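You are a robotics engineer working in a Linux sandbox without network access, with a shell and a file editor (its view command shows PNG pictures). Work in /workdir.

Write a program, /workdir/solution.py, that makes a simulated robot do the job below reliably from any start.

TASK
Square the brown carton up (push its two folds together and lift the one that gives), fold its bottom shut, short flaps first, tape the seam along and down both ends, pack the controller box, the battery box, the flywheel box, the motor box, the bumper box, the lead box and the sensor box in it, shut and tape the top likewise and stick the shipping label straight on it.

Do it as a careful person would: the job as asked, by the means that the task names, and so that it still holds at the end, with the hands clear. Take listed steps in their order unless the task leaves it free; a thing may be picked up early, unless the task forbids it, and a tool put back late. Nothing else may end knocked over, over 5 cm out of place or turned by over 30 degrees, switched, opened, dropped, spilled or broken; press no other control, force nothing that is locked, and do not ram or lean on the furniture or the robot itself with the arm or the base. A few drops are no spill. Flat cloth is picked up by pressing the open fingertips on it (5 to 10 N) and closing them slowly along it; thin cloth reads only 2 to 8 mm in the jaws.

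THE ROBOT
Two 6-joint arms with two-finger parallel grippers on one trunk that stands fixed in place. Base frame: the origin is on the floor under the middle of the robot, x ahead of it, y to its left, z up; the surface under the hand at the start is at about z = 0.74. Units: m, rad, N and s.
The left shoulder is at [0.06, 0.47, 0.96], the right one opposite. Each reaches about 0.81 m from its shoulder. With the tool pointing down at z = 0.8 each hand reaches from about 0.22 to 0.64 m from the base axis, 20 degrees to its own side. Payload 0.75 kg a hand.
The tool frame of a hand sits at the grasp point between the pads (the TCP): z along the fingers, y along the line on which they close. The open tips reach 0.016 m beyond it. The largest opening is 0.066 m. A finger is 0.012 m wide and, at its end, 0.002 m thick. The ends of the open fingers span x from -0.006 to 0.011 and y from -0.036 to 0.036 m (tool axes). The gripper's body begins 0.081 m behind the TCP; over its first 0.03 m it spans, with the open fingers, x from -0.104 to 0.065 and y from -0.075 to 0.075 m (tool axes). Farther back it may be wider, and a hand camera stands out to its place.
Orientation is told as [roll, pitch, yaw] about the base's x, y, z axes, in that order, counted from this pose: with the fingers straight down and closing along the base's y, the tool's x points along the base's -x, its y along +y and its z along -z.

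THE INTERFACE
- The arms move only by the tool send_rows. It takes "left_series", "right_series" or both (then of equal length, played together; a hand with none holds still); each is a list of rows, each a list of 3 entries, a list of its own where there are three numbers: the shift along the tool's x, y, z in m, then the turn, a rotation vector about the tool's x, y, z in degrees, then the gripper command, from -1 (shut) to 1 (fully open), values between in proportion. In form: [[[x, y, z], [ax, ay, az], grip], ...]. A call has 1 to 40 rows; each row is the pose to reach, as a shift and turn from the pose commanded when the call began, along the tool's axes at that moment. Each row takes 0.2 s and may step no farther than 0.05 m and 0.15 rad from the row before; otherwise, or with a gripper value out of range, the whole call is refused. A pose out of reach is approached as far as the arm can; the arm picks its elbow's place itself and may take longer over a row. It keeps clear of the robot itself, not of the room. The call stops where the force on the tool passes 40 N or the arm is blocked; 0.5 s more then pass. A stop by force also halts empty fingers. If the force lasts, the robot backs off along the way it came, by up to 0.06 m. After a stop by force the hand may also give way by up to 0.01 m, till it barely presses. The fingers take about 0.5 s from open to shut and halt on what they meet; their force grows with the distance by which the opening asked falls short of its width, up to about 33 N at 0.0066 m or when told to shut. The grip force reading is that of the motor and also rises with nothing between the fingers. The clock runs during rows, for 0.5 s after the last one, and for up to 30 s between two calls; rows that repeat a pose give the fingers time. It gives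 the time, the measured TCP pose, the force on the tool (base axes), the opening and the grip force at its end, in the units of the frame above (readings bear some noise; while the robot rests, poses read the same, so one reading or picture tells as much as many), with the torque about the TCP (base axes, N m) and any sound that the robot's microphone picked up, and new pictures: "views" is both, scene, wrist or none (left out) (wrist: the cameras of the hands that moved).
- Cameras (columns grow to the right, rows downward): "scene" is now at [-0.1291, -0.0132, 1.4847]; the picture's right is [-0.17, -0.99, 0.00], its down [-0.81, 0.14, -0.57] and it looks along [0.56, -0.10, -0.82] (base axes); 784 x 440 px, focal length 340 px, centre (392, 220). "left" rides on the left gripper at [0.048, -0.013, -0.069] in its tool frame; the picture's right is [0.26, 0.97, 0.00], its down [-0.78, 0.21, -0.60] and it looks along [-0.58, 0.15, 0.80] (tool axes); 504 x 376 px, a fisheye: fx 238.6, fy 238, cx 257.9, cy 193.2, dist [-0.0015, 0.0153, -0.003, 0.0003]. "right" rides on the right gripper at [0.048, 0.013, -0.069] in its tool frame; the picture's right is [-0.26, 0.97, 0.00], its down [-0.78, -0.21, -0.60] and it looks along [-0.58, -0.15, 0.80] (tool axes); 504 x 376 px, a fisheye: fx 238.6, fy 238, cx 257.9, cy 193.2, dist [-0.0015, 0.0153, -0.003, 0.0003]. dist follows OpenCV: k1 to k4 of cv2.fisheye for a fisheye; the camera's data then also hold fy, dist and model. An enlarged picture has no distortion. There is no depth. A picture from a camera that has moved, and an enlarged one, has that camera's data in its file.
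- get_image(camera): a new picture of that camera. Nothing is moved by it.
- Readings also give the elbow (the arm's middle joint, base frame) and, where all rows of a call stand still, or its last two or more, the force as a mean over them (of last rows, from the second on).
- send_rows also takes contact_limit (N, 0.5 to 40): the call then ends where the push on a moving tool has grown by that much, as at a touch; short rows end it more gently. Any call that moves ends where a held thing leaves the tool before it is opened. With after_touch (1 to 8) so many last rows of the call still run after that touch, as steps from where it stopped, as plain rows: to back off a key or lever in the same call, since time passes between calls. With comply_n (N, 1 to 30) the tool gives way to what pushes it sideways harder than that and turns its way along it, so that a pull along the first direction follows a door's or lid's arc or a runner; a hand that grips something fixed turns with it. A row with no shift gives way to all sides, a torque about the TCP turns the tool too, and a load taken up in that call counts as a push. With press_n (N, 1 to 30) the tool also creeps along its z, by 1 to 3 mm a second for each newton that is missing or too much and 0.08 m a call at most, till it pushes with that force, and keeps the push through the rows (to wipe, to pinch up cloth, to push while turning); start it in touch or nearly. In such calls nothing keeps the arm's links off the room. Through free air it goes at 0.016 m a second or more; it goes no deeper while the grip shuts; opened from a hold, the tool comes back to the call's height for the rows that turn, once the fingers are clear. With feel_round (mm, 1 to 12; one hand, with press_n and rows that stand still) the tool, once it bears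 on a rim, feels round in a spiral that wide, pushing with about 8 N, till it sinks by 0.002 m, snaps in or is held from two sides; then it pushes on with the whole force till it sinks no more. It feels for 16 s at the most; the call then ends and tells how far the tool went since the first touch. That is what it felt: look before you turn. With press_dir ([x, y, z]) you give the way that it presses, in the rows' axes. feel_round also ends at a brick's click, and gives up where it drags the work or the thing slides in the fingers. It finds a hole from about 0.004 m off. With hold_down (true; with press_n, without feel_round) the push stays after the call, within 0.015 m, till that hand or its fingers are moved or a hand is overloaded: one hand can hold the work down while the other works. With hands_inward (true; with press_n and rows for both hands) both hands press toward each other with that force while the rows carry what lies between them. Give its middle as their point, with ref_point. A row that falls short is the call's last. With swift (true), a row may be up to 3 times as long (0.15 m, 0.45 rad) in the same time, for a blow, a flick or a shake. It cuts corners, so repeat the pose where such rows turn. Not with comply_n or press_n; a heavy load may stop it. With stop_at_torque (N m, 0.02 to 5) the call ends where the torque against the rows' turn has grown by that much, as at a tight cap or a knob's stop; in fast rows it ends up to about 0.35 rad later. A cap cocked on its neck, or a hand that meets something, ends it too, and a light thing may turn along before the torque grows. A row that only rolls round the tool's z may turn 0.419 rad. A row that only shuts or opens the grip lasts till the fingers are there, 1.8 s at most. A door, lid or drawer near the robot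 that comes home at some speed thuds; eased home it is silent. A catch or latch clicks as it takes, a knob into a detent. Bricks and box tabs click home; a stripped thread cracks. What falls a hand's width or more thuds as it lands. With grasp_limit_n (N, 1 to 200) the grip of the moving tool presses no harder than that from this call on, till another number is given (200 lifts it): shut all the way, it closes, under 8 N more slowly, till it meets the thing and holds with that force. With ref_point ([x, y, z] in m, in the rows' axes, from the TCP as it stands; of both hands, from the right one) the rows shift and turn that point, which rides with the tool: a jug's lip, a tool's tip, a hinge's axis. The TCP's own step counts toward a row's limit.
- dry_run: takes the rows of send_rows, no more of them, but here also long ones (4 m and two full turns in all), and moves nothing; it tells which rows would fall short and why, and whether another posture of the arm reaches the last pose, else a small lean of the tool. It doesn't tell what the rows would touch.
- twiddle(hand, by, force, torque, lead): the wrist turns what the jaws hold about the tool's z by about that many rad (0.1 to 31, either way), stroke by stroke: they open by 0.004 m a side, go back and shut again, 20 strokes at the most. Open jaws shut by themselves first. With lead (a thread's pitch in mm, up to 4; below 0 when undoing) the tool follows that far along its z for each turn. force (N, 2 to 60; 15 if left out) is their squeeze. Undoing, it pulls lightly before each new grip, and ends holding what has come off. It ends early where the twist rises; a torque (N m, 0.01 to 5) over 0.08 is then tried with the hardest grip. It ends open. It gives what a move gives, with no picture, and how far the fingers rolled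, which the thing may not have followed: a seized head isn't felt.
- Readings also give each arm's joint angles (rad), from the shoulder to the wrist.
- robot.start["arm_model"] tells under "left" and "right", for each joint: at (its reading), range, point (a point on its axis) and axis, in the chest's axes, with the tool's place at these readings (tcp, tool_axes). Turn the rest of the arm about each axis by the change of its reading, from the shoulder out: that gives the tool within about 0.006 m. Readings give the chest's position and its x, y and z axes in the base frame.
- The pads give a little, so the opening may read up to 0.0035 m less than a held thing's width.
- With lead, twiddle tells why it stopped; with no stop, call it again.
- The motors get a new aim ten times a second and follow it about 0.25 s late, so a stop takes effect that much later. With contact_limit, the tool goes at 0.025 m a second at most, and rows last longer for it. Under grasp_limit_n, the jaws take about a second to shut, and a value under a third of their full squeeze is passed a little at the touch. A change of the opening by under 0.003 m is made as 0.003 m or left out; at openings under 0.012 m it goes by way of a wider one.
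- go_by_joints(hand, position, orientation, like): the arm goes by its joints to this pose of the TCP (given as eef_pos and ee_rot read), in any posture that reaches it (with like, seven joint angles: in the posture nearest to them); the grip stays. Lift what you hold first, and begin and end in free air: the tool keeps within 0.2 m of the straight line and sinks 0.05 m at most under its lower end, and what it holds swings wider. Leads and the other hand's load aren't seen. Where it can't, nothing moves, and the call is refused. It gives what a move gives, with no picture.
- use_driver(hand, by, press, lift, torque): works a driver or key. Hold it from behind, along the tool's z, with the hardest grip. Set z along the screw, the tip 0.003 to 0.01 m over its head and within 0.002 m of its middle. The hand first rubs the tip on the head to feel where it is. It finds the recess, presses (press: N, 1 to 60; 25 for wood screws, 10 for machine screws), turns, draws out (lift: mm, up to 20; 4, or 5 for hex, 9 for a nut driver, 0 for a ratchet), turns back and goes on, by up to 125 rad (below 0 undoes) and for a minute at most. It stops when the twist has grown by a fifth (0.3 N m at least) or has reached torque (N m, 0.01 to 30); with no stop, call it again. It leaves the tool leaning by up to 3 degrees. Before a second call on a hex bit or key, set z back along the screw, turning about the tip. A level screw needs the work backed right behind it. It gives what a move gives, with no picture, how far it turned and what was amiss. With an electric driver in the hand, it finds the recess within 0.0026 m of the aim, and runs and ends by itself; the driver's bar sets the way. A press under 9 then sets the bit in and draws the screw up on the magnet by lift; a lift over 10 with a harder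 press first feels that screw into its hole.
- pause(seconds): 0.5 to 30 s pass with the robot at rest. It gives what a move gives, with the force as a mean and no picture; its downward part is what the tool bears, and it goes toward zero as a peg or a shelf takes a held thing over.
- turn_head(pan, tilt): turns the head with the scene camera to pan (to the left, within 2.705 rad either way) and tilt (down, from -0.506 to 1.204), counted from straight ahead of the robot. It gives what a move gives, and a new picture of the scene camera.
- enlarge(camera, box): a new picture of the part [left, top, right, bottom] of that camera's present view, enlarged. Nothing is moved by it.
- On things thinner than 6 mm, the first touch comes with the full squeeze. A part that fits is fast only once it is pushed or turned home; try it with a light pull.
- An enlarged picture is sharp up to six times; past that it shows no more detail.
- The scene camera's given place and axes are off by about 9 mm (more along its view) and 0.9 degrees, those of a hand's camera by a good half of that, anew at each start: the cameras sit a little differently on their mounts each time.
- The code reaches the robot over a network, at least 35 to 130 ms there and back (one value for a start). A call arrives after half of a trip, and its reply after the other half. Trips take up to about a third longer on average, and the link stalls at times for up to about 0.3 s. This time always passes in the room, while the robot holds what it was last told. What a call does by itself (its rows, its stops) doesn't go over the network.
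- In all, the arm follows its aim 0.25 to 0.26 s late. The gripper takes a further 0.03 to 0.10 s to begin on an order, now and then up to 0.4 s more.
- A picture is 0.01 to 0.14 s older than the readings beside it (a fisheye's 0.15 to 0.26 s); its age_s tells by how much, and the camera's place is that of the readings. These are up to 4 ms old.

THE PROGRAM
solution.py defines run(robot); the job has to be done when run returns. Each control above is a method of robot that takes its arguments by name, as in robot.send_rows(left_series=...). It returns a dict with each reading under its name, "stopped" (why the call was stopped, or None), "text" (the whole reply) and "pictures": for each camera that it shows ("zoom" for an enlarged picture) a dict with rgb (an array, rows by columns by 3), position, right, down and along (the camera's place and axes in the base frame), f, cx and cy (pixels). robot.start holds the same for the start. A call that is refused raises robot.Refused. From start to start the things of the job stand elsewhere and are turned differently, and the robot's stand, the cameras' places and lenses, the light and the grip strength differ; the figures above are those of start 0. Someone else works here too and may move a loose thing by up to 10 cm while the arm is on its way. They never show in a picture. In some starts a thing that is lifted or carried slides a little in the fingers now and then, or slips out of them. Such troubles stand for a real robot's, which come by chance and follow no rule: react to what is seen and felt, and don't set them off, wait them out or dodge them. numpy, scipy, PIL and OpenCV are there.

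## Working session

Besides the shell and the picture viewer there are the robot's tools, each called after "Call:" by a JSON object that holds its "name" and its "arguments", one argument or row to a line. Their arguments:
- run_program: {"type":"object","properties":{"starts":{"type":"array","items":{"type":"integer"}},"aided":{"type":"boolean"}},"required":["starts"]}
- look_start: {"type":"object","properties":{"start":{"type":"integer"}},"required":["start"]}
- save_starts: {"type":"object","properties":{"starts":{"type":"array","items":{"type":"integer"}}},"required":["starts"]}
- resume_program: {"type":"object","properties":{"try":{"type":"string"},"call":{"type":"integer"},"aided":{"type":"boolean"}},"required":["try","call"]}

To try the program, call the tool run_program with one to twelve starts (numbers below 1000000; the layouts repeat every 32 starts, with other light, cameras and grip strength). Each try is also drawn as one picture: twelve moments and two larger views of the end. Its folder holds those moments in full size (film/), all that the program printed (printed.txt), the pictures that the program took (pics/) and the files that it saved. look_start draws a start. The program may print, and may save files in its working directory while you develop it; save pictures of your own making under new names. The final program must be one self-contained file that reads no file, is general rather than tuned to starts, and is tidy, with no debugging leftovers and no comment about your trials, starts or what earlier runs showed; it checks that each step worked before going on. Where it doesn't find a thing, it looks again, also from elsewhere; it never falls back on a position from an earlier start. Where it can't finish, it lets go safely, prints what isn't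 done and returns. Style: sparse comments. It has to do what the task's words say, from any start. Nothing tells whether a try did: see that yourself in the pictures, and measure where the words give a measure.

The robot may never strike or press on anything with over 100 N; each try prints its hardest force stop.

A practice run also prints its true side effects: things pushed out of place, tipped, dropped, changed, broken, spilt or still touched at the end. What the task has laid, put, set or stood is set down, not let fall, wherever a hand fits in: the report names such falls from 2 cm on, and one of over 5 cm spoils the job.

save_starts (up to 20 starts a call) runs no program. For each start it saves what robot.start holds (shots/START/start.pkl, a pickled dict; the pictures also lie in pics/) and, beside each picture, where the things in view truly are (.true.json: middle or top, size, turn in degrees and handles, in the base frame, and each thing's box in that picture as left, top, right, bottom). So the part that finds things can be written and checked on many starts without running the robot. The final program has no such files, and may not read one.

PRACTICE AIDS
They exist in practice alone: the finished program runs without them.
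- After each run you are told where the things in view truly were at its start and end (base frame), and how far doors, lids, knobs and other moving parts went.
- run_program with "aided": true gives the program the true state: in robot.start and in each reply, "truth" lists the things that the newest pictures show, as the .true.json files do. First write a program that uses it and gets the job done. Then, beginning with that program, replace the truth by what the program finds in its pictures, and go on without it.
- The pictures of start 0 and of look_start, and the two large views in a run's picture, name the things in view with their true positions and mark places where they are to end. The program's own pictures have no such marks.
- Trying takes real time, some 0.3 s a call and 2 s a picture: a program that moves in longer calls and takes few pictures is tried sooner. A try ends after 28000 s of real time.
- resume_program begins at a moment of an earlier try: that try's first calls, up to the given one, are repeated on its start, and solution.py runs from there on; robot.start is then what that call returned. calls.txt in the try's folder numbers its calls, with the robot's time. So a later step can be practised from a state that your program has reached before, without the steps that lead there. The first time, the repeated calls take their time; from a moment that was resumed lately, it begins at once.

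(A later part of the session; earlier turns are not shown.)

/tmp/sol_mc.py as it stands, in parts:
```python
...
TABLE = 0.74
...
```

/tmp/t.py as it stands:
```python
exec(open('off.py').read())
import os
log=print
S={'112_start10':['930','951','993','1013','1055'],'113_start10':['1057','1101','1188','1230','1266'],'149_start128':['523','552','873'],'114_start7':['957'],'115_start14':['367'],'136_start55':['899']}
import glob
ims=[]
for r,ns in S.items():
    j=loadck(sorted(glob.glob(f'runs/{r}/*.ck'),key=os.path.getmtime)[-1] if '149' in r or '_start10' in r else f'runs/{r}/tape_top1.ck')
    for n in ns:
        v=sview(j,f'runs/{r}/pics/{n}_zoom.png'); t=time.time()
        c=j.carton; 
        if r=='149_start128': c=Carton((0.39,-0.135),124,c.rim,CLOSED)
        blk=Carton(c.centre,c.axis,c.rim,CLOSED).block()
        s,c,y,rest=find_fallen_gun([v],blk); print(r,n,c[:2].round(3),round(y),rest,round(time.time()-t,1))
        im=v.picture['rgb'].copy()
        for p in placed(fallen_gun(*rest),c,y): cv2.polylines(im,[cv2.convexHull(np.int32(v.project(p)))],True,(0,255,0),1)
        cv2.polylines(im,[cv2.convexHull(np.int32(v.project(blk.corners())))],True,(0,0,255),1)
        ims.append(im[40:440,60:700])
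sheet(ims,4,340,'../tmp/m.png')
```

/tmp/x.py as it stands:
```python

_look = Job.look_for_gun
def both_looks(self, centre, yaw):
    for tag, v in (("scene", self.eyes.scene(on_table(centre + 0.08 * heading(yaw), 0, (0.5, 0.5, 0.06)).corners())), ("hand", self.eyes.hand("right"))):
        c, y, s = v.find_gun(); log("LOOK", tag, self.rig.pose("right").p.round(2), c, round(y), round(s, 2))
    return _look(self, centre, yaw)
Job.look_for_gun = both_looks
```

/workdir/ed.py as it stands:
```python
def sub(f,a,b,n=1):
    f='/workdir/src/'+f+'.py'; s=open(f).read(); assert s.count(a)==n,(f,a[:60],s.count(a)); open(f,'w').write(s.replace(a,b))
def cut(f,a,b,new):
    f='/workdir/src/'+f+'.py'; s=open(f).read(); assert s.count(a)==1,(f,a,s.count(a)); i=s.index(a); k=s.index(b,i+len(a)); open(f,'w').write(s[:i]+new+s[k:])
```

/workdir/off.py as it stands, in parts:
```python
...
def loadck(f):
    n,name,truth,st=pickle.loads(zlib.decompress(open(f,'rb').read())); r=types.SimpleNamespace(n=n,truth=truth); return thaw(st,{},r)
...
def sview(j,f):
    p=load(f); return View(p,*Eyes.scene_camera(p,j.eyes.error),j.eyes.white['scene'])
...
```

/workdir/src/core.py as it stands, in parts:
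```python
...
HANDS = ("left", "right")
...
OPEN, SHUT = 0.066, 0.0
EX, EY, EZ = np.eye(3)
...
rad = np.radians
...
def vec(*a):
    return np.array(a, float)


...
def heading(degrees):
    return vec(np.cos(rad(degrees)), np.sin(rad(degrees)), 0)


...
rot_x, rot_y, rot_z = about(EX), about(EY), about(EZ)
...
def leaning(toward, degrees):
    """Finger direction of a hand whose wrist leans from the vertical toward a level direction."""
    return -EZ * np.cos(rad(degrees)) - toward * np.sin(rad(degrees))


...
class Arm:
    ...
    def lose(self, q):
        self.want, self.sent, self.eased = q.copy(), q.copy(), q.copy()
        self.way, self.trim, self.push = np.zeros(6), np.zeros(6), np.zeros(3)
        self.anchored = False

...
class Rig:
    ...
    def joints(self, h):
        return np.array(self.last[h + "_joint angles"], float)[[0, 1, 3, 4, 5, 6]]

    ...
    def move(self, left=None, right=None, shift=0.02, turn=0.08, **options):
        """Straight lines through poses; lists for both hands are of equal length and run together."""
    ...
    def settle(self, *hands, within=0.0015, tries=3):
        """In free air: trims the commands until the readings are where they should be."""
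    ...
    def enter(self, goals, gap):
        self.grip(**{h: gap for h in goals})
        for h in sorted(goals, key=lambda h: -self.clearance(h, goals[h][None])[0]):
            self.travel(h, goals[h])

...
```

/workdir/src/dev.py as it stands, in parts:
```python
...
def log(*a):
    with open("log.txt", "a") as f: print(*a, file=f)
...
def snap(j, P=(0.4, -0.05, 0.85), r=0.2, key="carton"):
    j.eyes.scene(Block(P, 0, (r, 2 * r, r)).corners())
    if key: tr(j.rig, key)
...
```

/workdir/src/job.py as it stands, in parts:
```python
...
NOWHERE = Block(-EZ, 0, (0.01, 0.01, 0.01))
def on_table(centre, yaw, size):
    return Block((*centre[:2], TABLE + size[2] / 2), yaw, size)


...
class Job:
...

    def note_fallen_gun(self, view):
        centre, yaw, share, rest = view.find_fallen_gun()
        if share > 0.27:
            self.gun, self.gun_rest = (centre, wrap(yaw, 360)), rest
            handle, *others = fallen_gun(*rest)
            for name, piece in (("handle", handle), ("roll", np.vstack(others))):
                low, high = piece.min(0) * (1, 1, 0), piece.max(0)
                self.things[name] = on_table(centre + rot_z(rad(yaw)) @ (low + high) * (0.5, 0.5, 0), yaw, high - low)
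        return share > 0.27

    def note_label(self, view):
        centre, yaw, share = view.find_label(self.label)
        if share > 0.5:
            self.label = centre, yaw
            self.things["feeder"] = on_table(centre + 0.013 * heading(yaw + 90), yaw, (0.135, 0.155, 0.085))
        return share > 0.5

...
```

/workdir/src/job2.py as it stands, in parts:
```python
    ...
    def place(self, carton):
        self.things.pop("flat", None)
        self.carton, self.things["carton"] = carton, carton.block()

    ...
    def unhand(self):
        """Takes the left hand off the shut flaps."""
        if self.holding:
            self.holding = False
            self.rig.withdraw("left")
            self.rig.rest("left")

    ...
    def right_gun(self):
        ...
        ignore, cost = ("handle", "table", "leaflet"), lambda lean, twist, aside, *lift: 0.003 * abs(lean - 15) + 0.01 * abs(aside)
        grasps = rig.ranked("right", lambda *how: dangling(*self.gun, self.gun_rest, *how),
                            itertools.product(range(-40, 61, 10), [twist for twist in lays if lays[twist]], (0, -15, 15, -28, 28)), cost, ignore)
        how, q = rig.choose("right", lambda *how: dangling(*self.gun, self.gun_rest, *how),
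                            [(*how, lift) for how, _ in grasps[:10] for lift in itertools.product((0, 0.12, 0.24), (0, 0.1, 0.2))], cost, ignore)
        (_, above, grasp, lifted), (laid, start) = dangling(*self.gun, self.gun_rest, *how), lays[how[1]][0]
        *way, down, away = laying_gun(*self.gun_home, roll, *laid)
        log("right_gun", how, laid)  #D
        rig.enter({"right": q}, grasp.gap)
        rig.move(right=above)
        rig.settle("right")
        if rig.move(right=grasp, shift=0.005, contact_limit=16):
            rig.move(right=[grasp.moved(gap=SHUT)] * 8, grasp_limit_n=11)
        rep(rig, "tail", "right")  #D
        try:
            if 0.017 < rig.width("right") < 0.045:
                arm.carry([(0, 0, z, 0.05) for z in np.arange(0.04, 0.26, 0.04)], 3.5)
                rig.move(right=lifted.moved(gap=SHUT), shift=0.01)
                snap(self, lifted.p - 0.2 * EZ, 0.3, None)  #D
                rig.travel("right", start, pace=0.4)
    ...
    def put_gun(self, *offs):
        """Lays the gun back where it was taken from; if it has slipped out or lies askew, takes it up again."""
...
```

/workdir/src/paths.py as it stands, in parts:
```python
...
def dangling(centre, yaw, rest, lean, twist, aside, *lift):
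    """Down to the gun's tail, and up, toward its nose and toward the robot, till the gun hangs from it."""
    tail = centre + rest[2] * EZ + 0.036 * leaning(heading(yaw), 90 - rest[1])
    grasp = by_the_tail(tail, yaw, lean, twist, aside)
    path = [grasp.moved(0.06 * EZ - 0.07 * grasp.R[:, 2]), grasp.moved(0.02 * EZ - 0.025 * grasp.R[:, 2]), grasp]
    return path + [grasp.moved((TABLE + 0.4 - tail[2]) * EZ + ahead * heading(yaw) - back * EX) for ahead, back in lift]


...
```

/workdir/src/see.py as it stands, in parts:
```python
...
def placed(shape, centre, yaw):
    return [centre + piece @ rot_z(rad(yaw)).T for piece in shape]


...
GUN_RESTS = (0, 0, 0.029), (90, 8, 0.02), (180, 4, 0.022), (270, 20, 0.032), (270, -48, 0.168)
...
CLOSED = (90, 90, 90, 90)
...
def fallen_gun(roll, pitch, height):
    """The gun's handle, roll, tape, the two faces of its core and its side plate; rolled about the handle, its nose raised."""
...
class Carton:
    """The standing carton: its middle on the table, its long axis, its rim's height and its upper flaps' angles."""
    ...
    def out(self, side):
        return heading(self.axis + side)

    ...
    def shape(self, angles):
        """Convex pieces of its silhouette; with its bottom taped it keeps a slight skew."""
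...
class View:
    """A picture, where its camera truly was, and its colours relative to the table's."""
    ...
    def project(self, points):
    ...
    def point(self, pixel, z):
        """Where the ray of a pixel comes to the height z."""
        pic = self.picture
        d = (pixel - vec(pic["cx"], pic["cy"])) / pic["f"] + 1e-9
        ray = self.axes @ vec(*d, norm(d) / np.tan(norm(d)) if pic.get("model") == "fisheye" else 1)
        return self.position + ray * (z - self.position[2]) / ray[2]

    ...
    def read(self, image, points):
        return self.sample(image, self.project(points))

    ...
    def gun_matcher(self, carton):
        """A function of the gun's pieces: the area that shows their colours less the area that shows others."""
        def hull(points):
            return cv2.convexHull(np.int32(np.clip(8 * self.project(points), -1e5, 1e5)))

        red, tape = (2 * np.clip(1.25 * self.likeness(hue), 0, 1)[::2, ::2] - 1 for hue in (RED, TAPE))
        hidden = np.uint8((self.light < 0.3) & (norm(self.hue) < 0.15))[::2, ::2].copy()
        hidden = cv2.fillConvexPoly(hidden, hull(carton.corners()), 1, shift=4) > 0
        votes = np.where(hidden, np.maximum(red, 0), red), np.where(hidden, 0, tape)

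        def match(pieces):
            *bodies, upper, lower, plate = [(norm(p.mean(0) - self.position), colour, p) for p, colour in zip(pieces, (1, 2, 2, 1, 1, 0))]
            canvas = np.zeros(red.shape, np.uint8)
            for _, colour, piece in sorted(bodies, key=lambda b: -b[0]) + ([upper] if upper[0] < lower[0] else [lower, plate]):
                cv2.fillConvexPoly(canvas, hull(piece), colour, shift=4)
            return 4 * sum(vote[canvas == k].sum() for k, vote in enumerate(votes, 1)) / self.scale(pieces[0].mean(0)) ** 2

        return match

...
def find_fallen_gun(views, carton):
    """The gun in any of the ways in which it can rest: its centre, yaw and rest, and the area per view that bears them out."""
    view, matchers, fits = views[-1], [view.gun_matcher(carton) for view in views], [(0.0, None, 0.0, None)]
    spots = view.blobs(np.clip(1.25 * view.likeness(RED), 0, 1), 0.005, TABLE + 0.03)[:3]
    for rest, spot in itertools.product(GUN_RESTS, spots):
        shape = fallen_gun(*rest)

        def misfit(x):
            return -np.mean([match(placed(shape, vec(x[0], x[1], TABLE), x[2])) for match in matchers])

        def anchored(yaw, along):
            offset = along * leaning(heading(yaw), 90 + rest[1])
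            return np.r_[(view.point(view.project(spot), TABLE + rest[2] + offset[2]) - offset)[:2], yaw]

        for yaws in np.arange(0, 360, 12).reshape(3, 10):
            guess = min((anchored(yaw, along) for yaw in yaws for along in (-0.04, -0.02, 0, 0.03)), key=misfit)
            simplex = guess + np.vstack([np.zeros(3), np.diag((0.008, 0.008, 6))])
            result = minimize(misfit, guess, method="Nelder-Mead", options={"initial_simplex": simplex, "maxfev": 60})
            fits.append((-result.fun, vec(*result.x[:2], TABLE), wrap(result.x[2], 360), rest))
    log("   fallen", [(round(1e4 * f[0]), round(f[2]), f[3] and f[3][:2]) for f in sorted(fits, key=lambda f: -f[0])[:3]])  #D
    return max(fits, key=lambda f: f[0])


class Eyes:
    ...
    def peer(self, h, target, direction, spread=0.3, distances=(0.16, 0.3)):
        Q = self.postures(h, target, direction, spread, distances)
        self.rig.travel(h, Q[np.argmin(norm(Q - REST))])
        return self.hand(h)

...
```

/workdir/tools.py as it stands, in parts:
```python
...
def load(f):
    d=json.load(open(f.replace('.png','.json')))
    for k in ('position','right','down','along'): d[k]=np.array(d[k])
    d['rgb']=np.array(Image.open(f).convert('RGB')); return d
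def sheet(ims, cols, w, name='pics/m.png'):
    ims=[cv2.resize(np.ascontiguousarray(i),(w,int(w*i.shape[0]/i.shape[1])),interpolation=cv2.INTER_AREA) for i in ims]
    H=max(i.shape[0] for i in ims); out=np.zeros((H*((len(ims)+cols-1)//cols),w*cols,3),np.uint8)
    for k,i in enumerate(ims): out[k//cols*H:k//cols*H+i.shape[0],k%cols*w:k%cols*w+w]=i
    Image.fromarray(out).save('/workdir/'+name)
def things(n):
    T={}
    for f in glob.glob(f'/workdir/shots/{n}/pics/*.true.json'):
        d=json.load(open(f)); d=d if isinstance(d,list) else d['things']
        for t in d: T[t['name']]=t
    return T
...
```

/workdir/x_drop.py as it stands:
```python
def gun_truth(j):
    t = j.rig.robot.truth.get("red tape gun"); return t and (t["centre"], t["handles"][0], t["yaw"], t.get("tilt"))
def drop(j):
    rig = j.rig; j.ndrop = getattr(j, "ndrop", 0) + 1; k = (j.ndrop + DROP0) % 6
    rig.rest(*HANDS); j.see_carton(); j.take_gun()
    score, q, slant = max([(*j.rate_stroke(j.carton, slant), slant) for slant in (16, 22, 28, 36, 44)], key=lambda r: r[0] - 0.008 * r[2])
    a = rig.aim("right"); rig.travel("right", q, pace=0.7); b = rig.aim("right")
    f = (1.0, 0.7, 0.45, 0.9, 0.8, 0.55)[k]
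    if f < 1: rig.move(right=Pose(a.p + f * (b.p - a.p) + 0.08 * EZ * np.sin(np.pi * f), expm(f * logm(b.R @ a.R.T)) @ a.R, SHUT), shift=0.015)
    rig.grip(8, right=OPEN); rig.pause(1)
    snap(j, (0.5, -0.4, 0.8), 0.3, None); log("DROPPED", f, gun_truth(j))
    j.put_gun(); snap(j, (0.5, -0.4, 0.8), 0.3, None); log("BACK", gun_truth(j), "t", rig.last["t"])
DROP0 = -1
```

View /tmp/m.png

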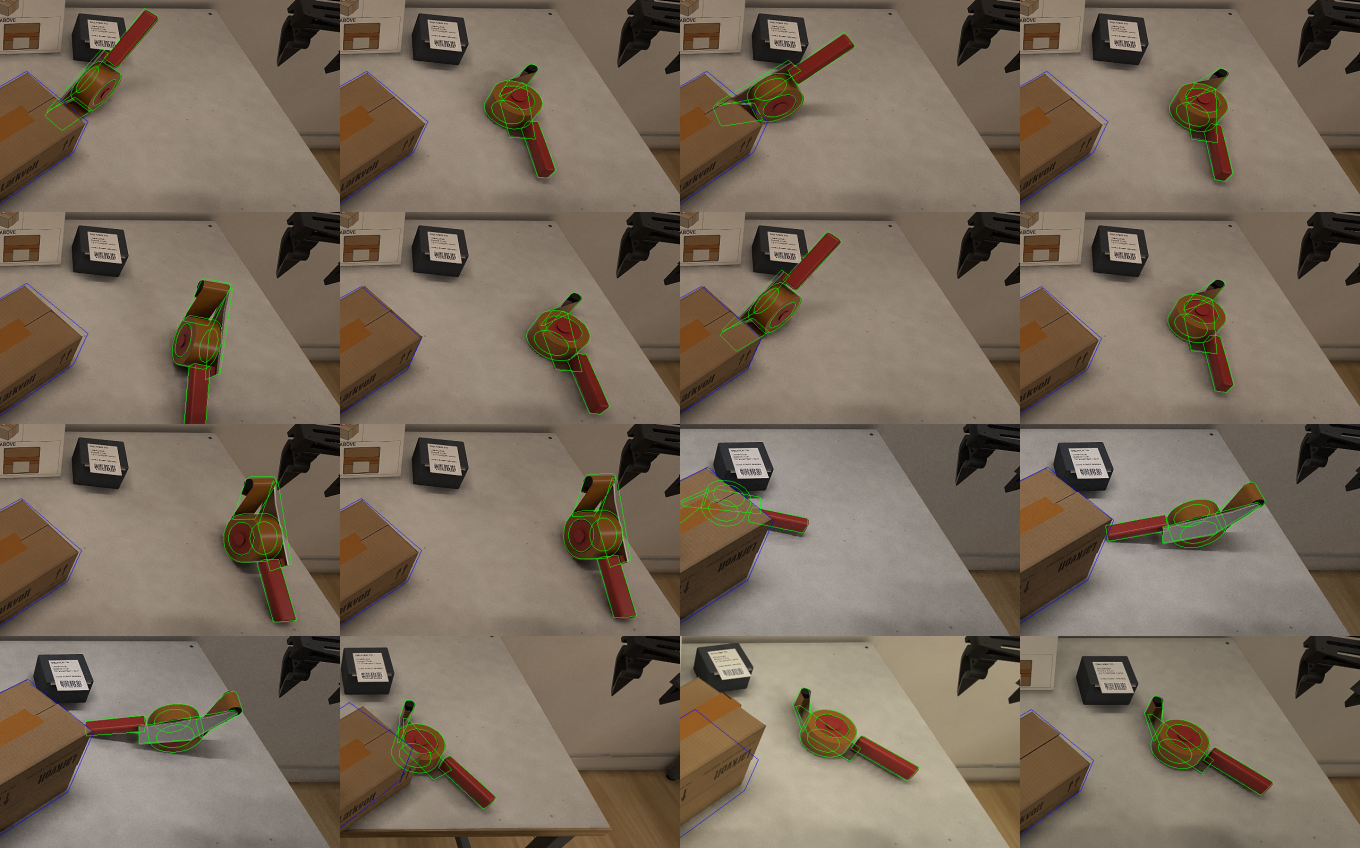

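```bash
cd /workdir && python3 - <<'E'
from ed import *
sub('see','leaning(heading(yaw), 90 + rest[1])','leaning(heading(yaw), 90 - rest[1])')
sub('see','for along in (-0.04, -0.02, 0, 0.03)','for along in (-0.03, 0, 0.02, 0.04)')
sub('see','its centre, yaw and rest, and the area per view that bears them out."""','the area per view that bears it out, its centre, yaw and rest."""')
cut('job','    def note_fallen_gun(self','    def note_label(self','''    def note_fallen_gun(self, *views):
        """Where little of the gun is seen, the right hand's camera adds a look from above."""
        area, centre, yaw, rest = find_fallen_gun(views, self.things.get("carton", NOWHERE))
        if area > 0.0015:
            self.gun, self.gun_rest = (centre, yaw), rest
            handle, *others = fallen_gun(*rest)
            for name, piece in (("handle", handle), ("roll", np.vstack(others[:2]))):
                low, high = piece.min(0) * (1, 1, 0), piece.max(0)
                self.things[name] = on_table(centre + rot_z(rad(yaw)) @ (low + high) * (0.5, 0.5, 0), yaw, high - low)
            if area < 0.01 and len(views) == 1:
                with contextlib.suppress(Failed):
                    above = self.eyes.peer("right", centre + 0.06 * (heading(yaw) + EZ), vec(0.15, 0, -1), 0.35, (0.26, 0.36))
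                    self.rig.rest("right")
                    return self.note_fallen_gun(*views, above)
        return area > 0.003

''')
sub('job2','''        rig.enter({"right": q}, grasp.gap)
        rig.move(right=above)
        rig.settle("right")
        if rig.move(right=grasp, shift=0.005, contact_limit=16):''','''        rig.enter({"right": q}, grasp.gap)
        rig.move(right=above, contact_limit=16)
        rig.settle("right")
        if rig.move(right=grasp, shift=0.005, contact_limit=16):''')
E
python3 /tmp/t.py | grep -v fallen | cut -c1-70 | sed -n '1p;5p;9p;11,13p'; cat mk.sh; ./mk.sh "$(cat ALL)" runs/149_start128/turn_round1.ck; python3 -c "
import pickle,zlib; print(pickle.loads(zlib.decompress(open('runs/149_start128/turn_round1.ck','rb').read()))[:2])"
```

```text
112_start10 930 [ 0.581 -0.418] 127 (270, -48, 0.168) 1.0
112_start10 1055 [ 0.294 -0.521] -15 (270, 20, 0.032) 1.0
113_start10 1230 [ 0.338 -0.704] 2 (270, 20, 0.032) 1.0
149_start128 523 [ 0.543 -0.386] 81 (180, 4, 0.022) 0.5
149_start128 552 [ 0.509 -0.415] -93 (270, 20, 0.032) 0.5
149_start128 873 [ 0.554 -0.423] -103 (270, 20, 0.032) 1.0
#!/bin/bash
# mk.sh "step1 step2 ..." [resume.ck] [extra.py]
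cd /workdir; cat src/core.py src/see.py src/paths.py src/job.py src/job2.py src/dev.py $3 > solution.py
python3 - "$1" "$2" <<'PY'
import sys,pickle,zlib
f=open('solution.py','a'); f.write('\ndef run(robot): dev_run(robot, %r)\n'%sys.argv[1].split())
if sys.argv[2]:
    b=open(sys.argv[2],'rb').read(); f.write('STATE = %r\n'%b); print('resume',sys.argv[2].split('/')[1],'at call',pickle.loads(zlib.decompress(b))[0])
PY
python3 chk.py | grep -v unused; python3 -c "compile(open('solution.py').read(),'s','exec')"
resume 149_start128 at call 416
undefined self top
(416, 'turn_round1')
```

Call:
{"name": "resume_program", "arguments": {
  "try": "149_start128",
  "call": 416,
  "aided": true
}}

```text
start 128: the program ran to its end; ended at 2219 s after 713 calls; force stops 0; side effects: none; picture: runs/150_start128/film.png
truly, at the start (base frame, m): controller box middle [0.504, 0.351, 0.752], turned -90.0 degrees; brown carton inside top [0.357, -0.026, 0.828], turned -94.0 degrees; battery box middle [0.346, 0.275, 0.756], turned 169.0 degrees; flywheel box middle [0.573, -0.086, 0.75], turned 89.0 degrees; motor box middle [0.469, 0.225, 0.759], turned -131.0 degrees; bumper box middle [0.613, 0.326, 0.754], turned -10.0 degrees; lead box middle [0.589, -0.2, 0.753], turned 131.0 degrees; sensor box middle [0.63, 0.07, 0.751], turned 156.0 degrees; shipping label middle [0.682, -0.331, 0.815], turned -88.0 degrees; brown carton back bottom flap middle [0.295, -0.191, 0.752], turned to 0.0 degrees (shut 90.0, open 0.0); brown carton back wall middle [0.388, -0.199, 0.752], turned to 178.0 degrees (shut 90.0, open 0.0); brown carton front bottom flap middle [0.308, -0.022, 0.742], turned to 0.0 degrees (shut 90.0, open 0.0); brown carton left bottom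 flap middle [0.315, 0.013, 0.749], turned to 0.0 degrees (shut 90.0, open 0.0); brown carton back top flap middle [0.482, -0.206, 0.752], turned to 0.0 degrees (shut 90.0, open 0.0); brown carton left wall middle [0.404, 0.006, 0.749], turned to 2.0 degrees (shut 90.0, open 0.0); brown carton front top flap middle [0.495, -0.037, 0.742], turned to 0.0 degrees (shut 90.0, open 0.0)
truly, at the end (base frame, m): brown carton middle [0.444, 0.006, 0.792], turned -62.0 degrees; controller box middle [0.328, 0.035, 0.759], turned 120.0 degrees; battery box middle [0.33, 0.034, 0.787], turned 117.0 degrees; flywheel box middle [0.366, -0.033, 0.753], turned 27.0 degrees; motor box middle [0.367, -0.035, 0.788], turned -11.0 degrees; bumper box middle [0.4, -0.1, 0.761], turned -62.0 degrees; lead box middle [0.401, -0.101, 0.788], turned -62.0 degrees; sensor box middle [0.368, -0.036, 0.824], turned 28.0 degrees; shipping label middle [0.398, -0.013, 0.845], turned 28.0 degrees; red tape gun middle [0.462, -0.431, 0.769], turned -11.0 degrees
truly, parts that move: brown carton back bottom flap turns from 90 (shut) to 0 (open) degrees: 0 at the start, 0 to 90.4 on the way, 90 at the end; brown carton back wall turns from 90 (shut) to 0 (open) degrees: 178 at the start, 45 to 178 on the way, 88 at the end; brown carton front bottom flap turns from 90 (shut) to 0 (open) degrees: 0 at the start, 0 to 90.4 on the way, 90 at the end; brown carton left bottom flap turns from 90 (shut) to 0 (open) degrees: 0 at the start, -0.9 to 153.7 on the way, 89.7 at the end; brown carton back top flap turns from 90 (shut) to 0 (open) degrees: 0 at the start, -0.7 to 90.3 on the way, 90 at the end; brown carton left wall turns from 90 (shut) to 0 (open) degrees: 2 at the start, 2 to 135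 on the way, 92 at the end; brown carton front top flap turns from 90 (shut) to 0 (open) degrees: 0 at the start, -2.1 to 90.3 on the way, 90.2 at the end; brown carton left top flap turns from 90 (shut) to 0 (open) degrees: 0 at the start, -0.6 to 105.5 on the way, 89.9 at the end
```

```bash
cd /workdir && grep -E "STOP|Trouble|thud|fallen|right_gun|^tail|DONE|^  #4[56][0-9] " runs/150_start128/log.txt | cut -c1-150 | head -24; grep -E "^  #4(4[5-9]|5[0-4]) " runs/149_start128/log.txt | cut -c1-110 | head -4
```

```text
  #450 f0 tw-1 read[-161   17  -43] true[-163   21  -47] psi164 yw-1 F[ 4  2 -3] w21.6 rip
  #451 f0 tw-0 read[-142   15  -47] true[-144   17  -52] psi163 yw-2 F[-8 -2 -7] w21.8
  #452 f2 tw-1 read[-143   13  -47] true[-144   16  -53] psi162 yw-2 F[-9 -2 -7] w21.6
  #453 f3 tw-0 read[-142   11  -46] true[-143   14  -51] psi163 yw-3 F[-11  -1  -4] w21.6
  #454 f4 tw-0 read[-142   11  -46] true[-143   14  -51] psi163 yw-3 F[-13  -2  -6] w21.6
  #455 f0 tw-0 read[-163   -8  -47] true[-165   -3  -53] psi163 yw-1 F[ 3  2 -2] w21.6
  #456 f0 tw-0 read[-141   -9  -48] true[-143   -5  -53] psi163 yw-1 F[-7 -2 -6] w21.6
  #457 f2 tw-0 read[-141  -11  -48] true[-142   -5  -53] psi163 yw-1 F[-9 -3 -6] w21.6
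  #458 f3 tw-0 read[-141  -12  -48] true[-142   -5  -52] psi163 yw-1 F[-11  -3  -7] w21.8
  #459 f4 tw-1 read[-140  -12  -47] true[-142   -7  -50] psi163 yw-2 F[-12  -4  -6] w21.8
  #460 f0 tw-1 read[-162    5  -43] true[-164   12  -51] psi162 yw0 F[ 3  3 -2] w21.8
  #461 f0 tw-1 read[-141    2  -45] true[-143    9  -51] psi163 yw-1 F[-7 -2 -6] w21.8
  #462 f2 tw-1 read[-141    1  -46] true[-143    8  -50] psi163 yw-1 F[-6 -1 -7] w21.8
  #463 f3 tw-1 read[-141    1  -45] true[-143    8  -50] psi163 yw-1 F[-10  -2  -6] w21.8
  #464 f4 tw-1 read[-141   -1  -45] true[-143    8  -52] psi162 yw-1 F[-13  -3  -6] w21.8
  #465 f6 tw-1 read[-141   -1  -46] true[-143    8  -52] psi162 yw-1 F[-14  -3  -6] w21.8
  #466 f8 tw-1 read[-140   -2  -43] true[-143    6  -52] psi162 yw-2 F[-17  -2  -6] w21.8
  #467 f0 tw-1 read[-161   17  -43] true[-164   26  -51] psi162 yw1 F[ 3  2 -4] w21.8
  #468 f0 tw-1 read[-141   14  -46] true[-143   24  -53] psi162 yw0 F[-5 -3 -6] w21.8
  #469 f2 tw-1 read[-140   13  -45] true[-143   24  -54] psi162 yw0 F[-5 -1 -6] w21.8
DONE
  #446 f0 tw-0 read[-140    3  -49] true[-143    6  -52] psi163 yw-2 F[-6 -2 -6] w21.6
  #447 f2 tw-0 read[-140    2  -48] true[-143    6  -51] psi163 yw-2 F[-8 -3 -8] w21.6 rip
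  #448 f4 tw-0 read[-139    1  -41] true[-143    6  -46] psi162 yw-2 F[-12  -3  -8] w21.8
  #449 f4 tw-1 read[-138    1  -27] true[-143    7  -35] psi161 yw-2 F[-11  -2  -6] w22.1 rip
```

```bash
cd /workdir && grep -n "def dev_run" -A42 src/dev.py | cut -c1-190; grep -n "def lose" -A10 src/core.py
```

```text
117:def dev_run(robot, steps):
118-    import zlib
119-    robot = Counter(robot)
120-    if STATE:
121-        robot.n, name, robot.truth, st = pickle.loads(zlib.decompress(STATE)); robot.note(robot.start); j = thaw(st, {}, robot)
122-        if name in steps: steps = steps[steps.index(name) + 1:]
123-    else: j = Job(robot)
124-    for k, v in dict(gun_origin=None, cramped=False, gun_out=False, holding=False, gun_rest=None, label_grip=None, held=None, levels=[FLOOR] * 3, unpacked=list(BOXES)).items(): j.__dict_
125-    if j.eyes: j.eyes.__dict__.setdefault("brink", None)
126-    for s in steps:
127-        n = s.rstrip("0123456789")
128-        if not j.attempt(getattr(Job, n) if hasattr(Job, n) else globals()[n]): return
129-        ck(j, s)
130-    log("DONE")
131-STOP = None
233:    def lose(self, q):
234-        self.want, self.sent, self.eased = q.copy(), q.copy(), q.copy()
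235-        self.way, self.trim, self.push = np.zeros(6), np.zeros(6), np.zeros(3)
236-        self.anchored = False
237-
238-    def pose(self, q):
239-        p, R = fk(self.name, q + self.offset)[:2]
240-        return Pose(p + self.base, R, self.gap, self.push)
241-
242-    def postures(self, path):
243-        return ik(self.name, np.array([a.p for a in path]) - self.base, np.array([a.R for a in path])) - self.offset
```

```bash
cd /workdir && cat x_drop.py > /tmp/x.py && cat >> /tmp/x.py <<'E'
def dropped(j):
    rig = j.rig; rig.last = dict(rig.robot.start)
    for h in HANDS: rig.arm[h].lose(rig.joints(h)); rig.arm[h].gap = OPEN if h == "left" else SHUT
    j.gun_out = True; j.things.pop("handle"); j.things.pop("roll"); j.holding = True
    j.carton = Carton((0.39, -0.135), 124, j.carton.rim, CLOSED); j.place(j.carton)
    j.put_gun(); snap(j, (0.5, -0.4, 0.8), 0.3, None); log("BACK", gun_truth(j), "t", rig.last["t"]); j.unhand()
E
./mk.sh "dropped drop1 drop2 drop3" runs/149_start128/turn_round1.ck /tmp/x.py
```

```text
resume 149_start128 at call 416
undefined self top
```

Call:
{"name": "resume_program", "arguments": {
  "try": "149_start128",
  "call": 463,
  "aided": true
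}}

```text
start 128: the program ran to its end; ended at 1624 s after 284 calls; force stops 0; side effects: none; picture: runs/151_start128/film.png
truly, at the start (base frame, m): controller box middle [0.504, 0.351, 0.752], turned -90.0 degrees; brown carton inside top [0.357, -0.026, 0.828], turned -94.0 degrees; battery box middle [0.346, 0.275, 0.756], turned 169.0 degrees; flywheel box middle [0.573, -0.086, 0.75], turned 89.0 degrees; motor box middle [0.469, 0.225, 0.759], turned -131.0 degrees; bumper box middle [0.613, 0.326, 0.754], turned -10.0 degrees; lead box middle [0.589, -0.2, 0.753], turned 131.0 degrees; sensor box middle [0.63, 0.07, 0.751], turned 156.0 degrees; shipping label middle [0.682, -0.331, 0.815], turned -88.0 degrees; brown carton back bottom flap middle [0.295, -0.191, 0.752], turned to 0.0 degrees (shut 90.0, open 0.0); brown carton back wall middle [0.388, -0.199, 0.752], turned to 178.0 degrees (shut 90.0, open 0.0); brown carton front bottom flap middle [0.308, -0.022, 0.742], turned to 0.0 degrees (shut 90.0, open 0.0); brown carton left bottom flap middle [0.315, 0.013, 0.749], turned to 0.0 degrees (shut 90.0, open 0.0); brown carton back top flap middle [0.482, -0.206, 0.752], turned to 0.0 degrees (shut 90.0, open 0.0); brown carton left wall middle [0.404, 0.006, 0.749], turned to 2.0 degrees (shut 90.0, open 0.0); brown carton front top flap middle [0.495, -0.037, 0.742], turned to 0.0 degrees (shut 90.0, open 0.0)
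truly, at the end (base frame, m): brown carton middle [0.471, -0.088, 0.876], turned 120.0 degrees; controller box middle [0.504, 0.351, 0.752], turned -90.0 degrees; brown carton inside top [0.397, -0.132, 0.921], turned 120.0 degrees; battery box middle [0.346, 0.275, 0.756], turned 169.0 degrees; flywheel box middle [0.413, 0.419, 0.75], turned -90.0 degrees; motor box middle [0.327, 0.436, 0.765], turned 127.0 degrees; bumper box middle [0.613, 0.326, 0.754], turned -10.0 degrees; lead box middle [0.325, 0.359, 0.753], turned -180.0 degrees; sensor box middle [0.63, 0.07, 0.751], turned 156.0 degrees; shipping label middle [0.681, -0.331, 0.815], turned -88.0 degrees; red tape gun middle [0.46, -0.43, 0.769], turned -12.0 degrees; brown carton left wall middle [0.46, -0.24, 0.876], turned to 92.1 degrees (shut 90.0, open 0.0); brown carton left bottom flap middle [0.437, -0.204, 0.92], turned to 93.6 degrees (shut 90.0, open 0.0); brown carton back wall middle [0.325, -0.182, 0.876], turned to 87.9 degrees (shut 90.0, open 0.0); brown carton back bottom flap middle [0.362, -0.16, 0.927], turned to 90.1 degrees (shut 90.0, open 0.0); brown carton left top flap middle [0.459, -0.239, 0.787], turned to 1.5 degrees (shut 90.0, open 0.0)
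truly, parts that move: brown carton back bottom flap turns from 90 (shut) to 0 (open) degrees: 0 at the start, 0 to 90.4 on the way, 90.1 at the end; brown carton back wall turns from 90 (shut) to 0 (open) degrees: 178 at the start, 87.9 to 178 on the way, 87.9 at the end; brown carton front bottom flap turns from 90 (shut) to 0 (open) degrees: 0 at the start, 0 to 90.4 on the way, 90.3 at the end; brown carton left bottom flap turns from 90 (shut) to 0 (open) degrees: 0 at the start, 0 to 93.8 on the way, 93.6 at the end; brown carton back top flap turns from 90 (shut) to 0 (open) degrees: 0 at the start, -0.8 to 0 on the way, -0.8 at the end; brown carton left wall turns from 90 (shut) to 0 (open) degrees: 2 at the start, 2 to 92.1 on the way, 92.1 at the end; brown carton front top flap turns from 90 (shut) to 0 (open) degrees: 0 at the start, 0 to 1.9 on the way, 1.4 at the end; brown carton left top flap turns from 90 (shut) to 0 (open) degrees: 0 at the start, 0 to 1.5 on the way, 1.5 at the end
```

```bash
cd /workdir && grep -E "STOP|Trouble|thud|fallen|right_gun|^tail|DONE|DROPPED|BACK" runs/151_start128/log.txt | cut -c1-150 | head -60
```

```text
   #417 send_rows STOP stopped in row 10 (right hand): the held thing left the tool; the commanded pose is now the measured one
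   #417 send_rows: heard: thud
   fallen [(9, -37, (270, -48)), (0, 0, None), (0, 118, (270, 20))]
   fallen [(26, -156, (180, 4)), (26, -157, (180, 4)), (6, -179, (0, 0))]
   fallen [(5, -36, (270, -48)), (4, -68, (180, 4)), (4, -130, (270, 20))]
   fallen [(9, -37, (270, -48)), (0, 0, None), (0, -71, (0, 0))]
   fallen [(12, 160, (90, 8)), (12, 160, (90, 8)), (10, 160, (270, 20))]
   fallen [(0, 0, None)]
   fallen [(18, -73, (180, 4)), (8, 107, (180, 4)), (7, 112, (180, 4))]
   fallen [(43, -72, (180, 4)), (17, 115, (180, 4)), (15, 113, (180, 4))]
fallen gun [ 0.508 -0.304] -72 (180, 4, 0.022) [([0.515, -0.394, 0.767], -71.0, 176)]
right_gun (-10, 0, -15, (0.12, 0.2)) ((32, 4), 180, 0)
tail #448 t=1069 r tip[ 0.491 -0.267  0.747] e[-3.  2. -3.] r[0. 0. 0.] F[-2. -1.  1.] w24.2
   #452 send_rows STOP stopped in row 22 (right hand): the held thing left the tool; the commanded pose is now the measured one
   #452 send_rows: heard: thud
   fallen [(181, 11, (0, 0)), (181, 11, (0, 0)), (97, -21, (90, 8))]
fallen gun [ 0.263 -0.557] 11 (0, 0, 0.029) [([0.342, -0.53, 0.769], 10.0, 0)]
BACK ([0.464, -0.429, 0.769], [0.369, -0.427, 0.769], -12.0, 0) t 1174.7
   #508 send_rows: heard: thud
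DROPPED 1.0 ([0.527, -0.461, 0.789], [0.539, -0.553, 0.772], 97.0, 90)
   fallen [(170, 99, (270, 20)), (149, 103, (270, 20)), (98, 102, (90, 8))]
fallen gun [ 0.55  -0.546] 99 (270, 20, 0.032) [([0.527, -0.461, 0.789], 97.0, 90)]
right_gun (10, 180, 0, (0.12, 0.2)) ((44, 24), 180, 30)
tail #520 t=1234 r tip[ 0.555 -0.576  0.748] e[-1.  2. -2.] r[0. 0. 0.] F[-3.  0.  5.] w33.8
   fallen [(152, -1, (0, 0)), (151, -1, (0, 0)), (51, 21, (180, 4))]
fallen gun [ 0.401 -0.468] -1 (0, 0, 0.029) [([0.483, -0.457, 0.769], -2.0, 0)]
BACK ([0.462, -0.431, 0.769], [0.367, -0.428, 0.769], -12.0, 0) t 1321.6
DROPPED 0.7 ([0.478, -0.475, 0.789], [0.463, -0.567, 0.772], 81.0, 90)
   fallen [(190, 82, (270, 20)), (91, 86, (90, 8)), (91, 87, (90, 8))]
fallen gun [ 0.475 -0.561] 82 (270, 20, 0.032) [([0.478, -0.475, 0.789], 81.0, 90)]
right_gun (10, 180, 0, (0.12, 0.1)) ((44, 24), 180, 30)
tail #592 t=1383 r tip[ 0.471 -0.592  0.749] e[ 1.  1. -1.] r[ 0. -0.  0.] F[0. 0. 7.] w33.8
   fallen [(152, -2, (0, 0)), (152, -1, (0, 0)), (50, 20, (180, 4))]
fallen gun [ 0.403 -0.467] -2 (0, 0, 0.029) [([0.485, -0.458, 0.769], -3.0, 0)]
BACK ([0.462, -0.431, 0.769], [0.367, -0.428, 0.769], -12.0, 0) t 1466.6
DROPPED 0.45 ([0.495, -0.375, 0.982], [0.461, -0.451, 1.027], 64.0, 82)
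   fallen [(70, -23, (180, 4)), (70, -23, (180, 4)), (0, 0, None)]
   fallen [(52, -23, (180, 4)), (11, 171, (270, 20)), (0, 0, None)]
fallen gun [ 0.372 -0.455] -23 (180, 4, 0.022) [([0.442, -0.506, 0.767], -21.0, 176)]
right_gun (0, 0, 0, (0, 0)) ((32, 4), 180, 0)
tail #661 t=1531 r tip[ 0.339 -0.441  0.748] e[-1. -0. -1.] r[-0. -0.  0.] F[-1.  2.  1.] w22.1
   fallen [(139, -16, (0, 0)), (138, -16, (0, 0)), (31, -47, (270, -48))]
fallen gun [ 0.391 -0.433] -16 (0, 0, 0.029) [([0.473, -0.446, 0.769], -17.0, 0)]
BACK ([0.46, -0.43, 0.769], [0.365, -0.428, 0.769], -12.0, 0) t 1623.4
DONE
```

```bash
cd /workdir && ls runs/151_start128/pics | grep png | sort -n | tr '\n' ' ' | cut -c1-700
```

```text
527_zoom.png 531_zoom.png 532_zoom.png 533_zoom.png 535_left.png 538_left.png 541_right.png 543_right.png 553_zoom.png 561_zoom.png 564_zoom.png 568_zoom.png 569_zoom.png 574_zoom.png 591_zoom.png 592_zoom.png 595_zoom.png 596_zoom.png 601_zoom.png 614_zoom.png 619_zoom.png 628_zoom.png 632_zoom.png 636_zoom.png 640_zoom.png 641_zoom.png 645_zoom.png 665_zoom.png 666_zoom.png 667_zoom.png 668_zoom.png 673_zoom.png 685_zoom.png 690_zoom.png 702_zoom.png 705_zoom.png 709_zoom.png 713_zoom.png 714_zoom.png 718_zoom.png 736_zoom.png 737_zoom.png 738_zoom.png 739_zoom.png 744_zoom.png 755_zoom.png 759_zoom.png 761_right.png 772_zoom.png 777_zoom.png 780_zoom.png 784_zoom.png 785_zoom.png 790_zoom
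```

```bash
cd /workdir && cat > /tmp/t2.py <<'E'
exec(open('off.py').read())
j=loadck('runs/149_start128/turn_round1.ck'); d='runs/151_start128/pics/'
def hv(f):
    p=load(d+f); return View(p,white=j.eyes.white['right'])
ims=[]
for f,c,y in (('527_zoom.png',(.508,-.304),-72),('543_right.png',(.508,-.304),-72),('759_zoom.png',(.372,-.455),-23),('761_right.png',(.372,-.455),-23)):
    v=sview(j,d+f) if 'zoom' in f else hv(f); im=v.picture['rgb'].copy(); P=placed(fallen_gun(*GUN_RESTS[2]),vec(*c,TABLE),y)
    if 'zoom' in f:
        for p in P: cv2.polylines(im,[cv2.convexHull(np.int32(v.project(p)))],True,(0,255,0),1)
    m=v.project(np.vstack(P)).mean(0).astype(int); r=170 if 'zoom' in f else 130
    ims.append(cv2.getRectSubPix(im,(2*r,2*r),(float(m[0]),float(m[1]))))
sheet(ims,4,340,'../tmp/m.png')
E
python3 /tmp/t2.py
```

```text
(no output)
```

View /tmp/m.png

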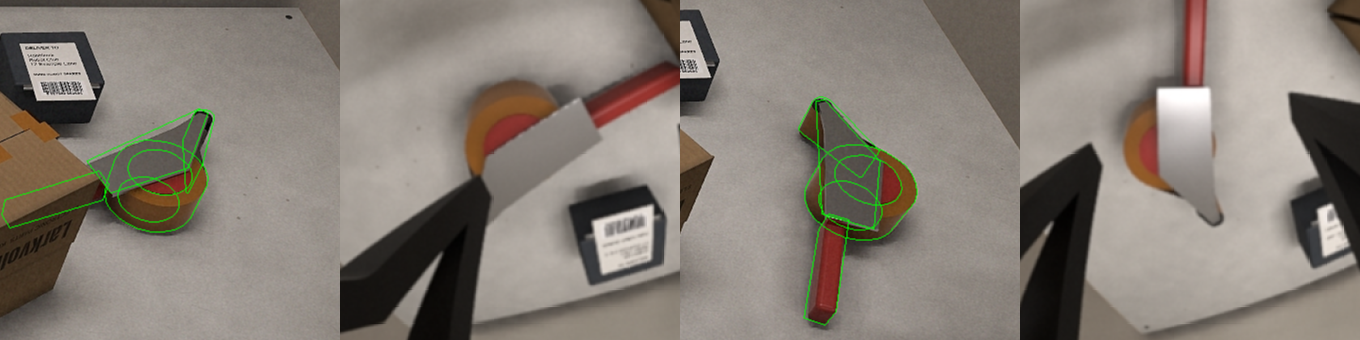

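```bash
cd /workdir && python3 - <<'E'
from ed import *
cut('see','        def anchored(yaw, along):','            simplex = guess','''        def anchored(yaw, point):
            offset = rot_z(rad(yaw)) @ point
            return np.r_[(view.point(view.project(spot), TABLE + offset[2]) - offset)[:2], yaw]

        reds = [*np.linspace(*shape[0].reshape(2, 4, 3).mean(1), 7)[1:-2], shape[3].mean(0), shape[4].mean(0)]
        for yaws in np.arange(0, 360, 12).reshape(3, 10):
            guess = min((anchored(yaw, point) for yaw in yaws for point in reds), key=misfit)
''')
sub('see','''        votes = np.where(hidden, np.maximum(red, 0), red), np.where(hidden, 0, tape)
''','''        red, tape = np.where(hidden, np.maximum(red, 0), red), np.where(hidden, 0, tape)
        votes = red, tape, -np.maximum(red, tape).clip(0)
''')
sub('see','zip(pieces, (1, 2, 2, 1, 1, 0))','zip(pieces, (1, 2, 2, 1, 1, 3))')
E
sed -i "s/'114_start7':\['957'\],'115_start14':\['367'\],'136_start55':\['899'\]/'151_start128':['527','531','532','533','759']/; s/'112_start10':\['930','951','993','1013','1055'\]/'112_start10':['930','951','1055']/; s/if r=='149_start128'/if '128' in r/; s/j=loadck(sorted/j=loadck('runs\/149_start128\/turn_round1.ck') if '128' in r else loadck(sorted/; s/print(r,n,c\[:2\].round(3)/print(r,n,c is not None and c[:2].round(3)/; s/for p in placed(fallen_gun(\*rest),c,y):/for p in (placed(fallen_gun(*rest),c,y) if rest else []):/" /tmp/t.py; python3 /tmp/t.py | paste - - | tr -s ' ' | cut -c1-170
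```

```text
 fallen [(142, 126, (270, -48)), (141, 126, (270, -48)), (141, 126, (270, -48))]	112_start10 930 [ 0.579 -0.418] 126 (270, -48, 0.168) 1.2
 fallen [(179, -5, (0, 0)), (179, -5, (0, 0)), (178, -5, (0, 0))]	112_start10 951 [ 0.384 -0.559] -5 (0, 0, 0.029) 1.2
 fallen [(205, -15, (270, 20)), (205, -15, (270, 20)), (205, -15, (270, 20))]	112_start10 1055 [ 0.294 -0.521] -15 (270, 20, 0.032) 1.2
 fallen [(214, -5, (0, 0)), (214, -5, (0, 0)), (214, -5, (0, 0))]	113_start10 1057 [ 0.327 -0.641] -5 (0, 0, 0.029) 1.2
 fallen [(143, 123, (270, -48)), (143, 123, (270, -48)), (143, 123, (270, -48))]	113_start10 1101 [ 0.546 -0.41 ] 123 (270, -48, 0.168) 1.2
 fallen [(178, -9, (0, 0)), (178, -9, (0, 0)), (178, -9, (0, 0))]	113_start10 1188 [ 0.377 -0.556] -9 (0, 0, 0.029) 1.2
 fallen [(289, 2, (270, 20)), (288, 2, (270, 20)), (288, 2, (270, 20))]	113_start10 1230 [ 0.338 -0.704] 2 (270, 20, 0.032) 1.2
 fallen [(288, 2, (270, 20)), (288, 2, (270, 20)), (287, 2, (270, 20))]	113_start10 1266 [ 0.348 -0.708] 2 (270, 20, 0.032) 1.2
 fallen [(34, 78, (180, 4)), (34, 77, (180, 4)), (34, 76, (0, 0))]	149_start128 523 [ 0.543 -0.386] 78 (180, 4, 0.022) 0.6
 fallen [(134, -94, (270, 20)), (42, 95, (0, 0)), (42, 96, (0, 0))]	149_start128 552 [ 0.508 -0.415] -94 (270, 20, 0.032) 0.6
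 fallen [(119, -102, (270, 20)), (119, -102, (270, 20)), (45, 98, (0, 0))]	149_start128 873 [ 0.552 -0.423] -102 (270, 20, 0.032) 1.2
 fallen [(54, -67, (180, 4)), (7, -37, (270, -48)), (2, 109, (270, 20))]	151_start128 527 [ 0.499 -0.305] -67 (180, 4, 0.022) 0.6
 fallen [(16, -158, (180, 4)), (8, -127, (180, 4)), (6, 180, (0, 0))]	151_start128 531 [0.309 0.432] -158 (180, 4, 0.022) 0.6
 fallen [(44, -71, (180, 4)), (12, 146, (270, 20)), (8, -42, (270, -48))]	151_start128 532 [ 0.506 -0.306] -71 (180, 4, 0.022) 0.6
 fallen [(56, -70, (180, 4)), (8, -38, (270, -48)), (0, 0, None)]	151_start128 533 [ 0.504 -0.304] -70 (180, 4, 0.022) 0.6
 fallen [(66, -23, (180, 4)), (65, -24, (180, 4)), (0, 40, (270, 20))]	151_start128 759 [ 0.374 -0.456] -23 (180, 4, 0.022) 1.2
```

```bash
cd /workdir && python3 - <<'E'
from ed import *
sub('job','''        if area > 0.0015:''','''        if area > 0.002:''')
sub('job','''        return area > 0.003
''','''        return area * len(views) > 0.006
''')
E
sed 's/k = (j.ndrop + DROP0) % 6/k = (j.ndrop + int(abs(j.gun_home[1]) * 100)) % 6/' x_drop.py > /tmp/x.py; ./mk.sh "calibrate survey clear square stand_up tape_bottom1 drop1 drop2 drop3 drop4" "" /tmp/x.py
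```

```text
undefined self top
```

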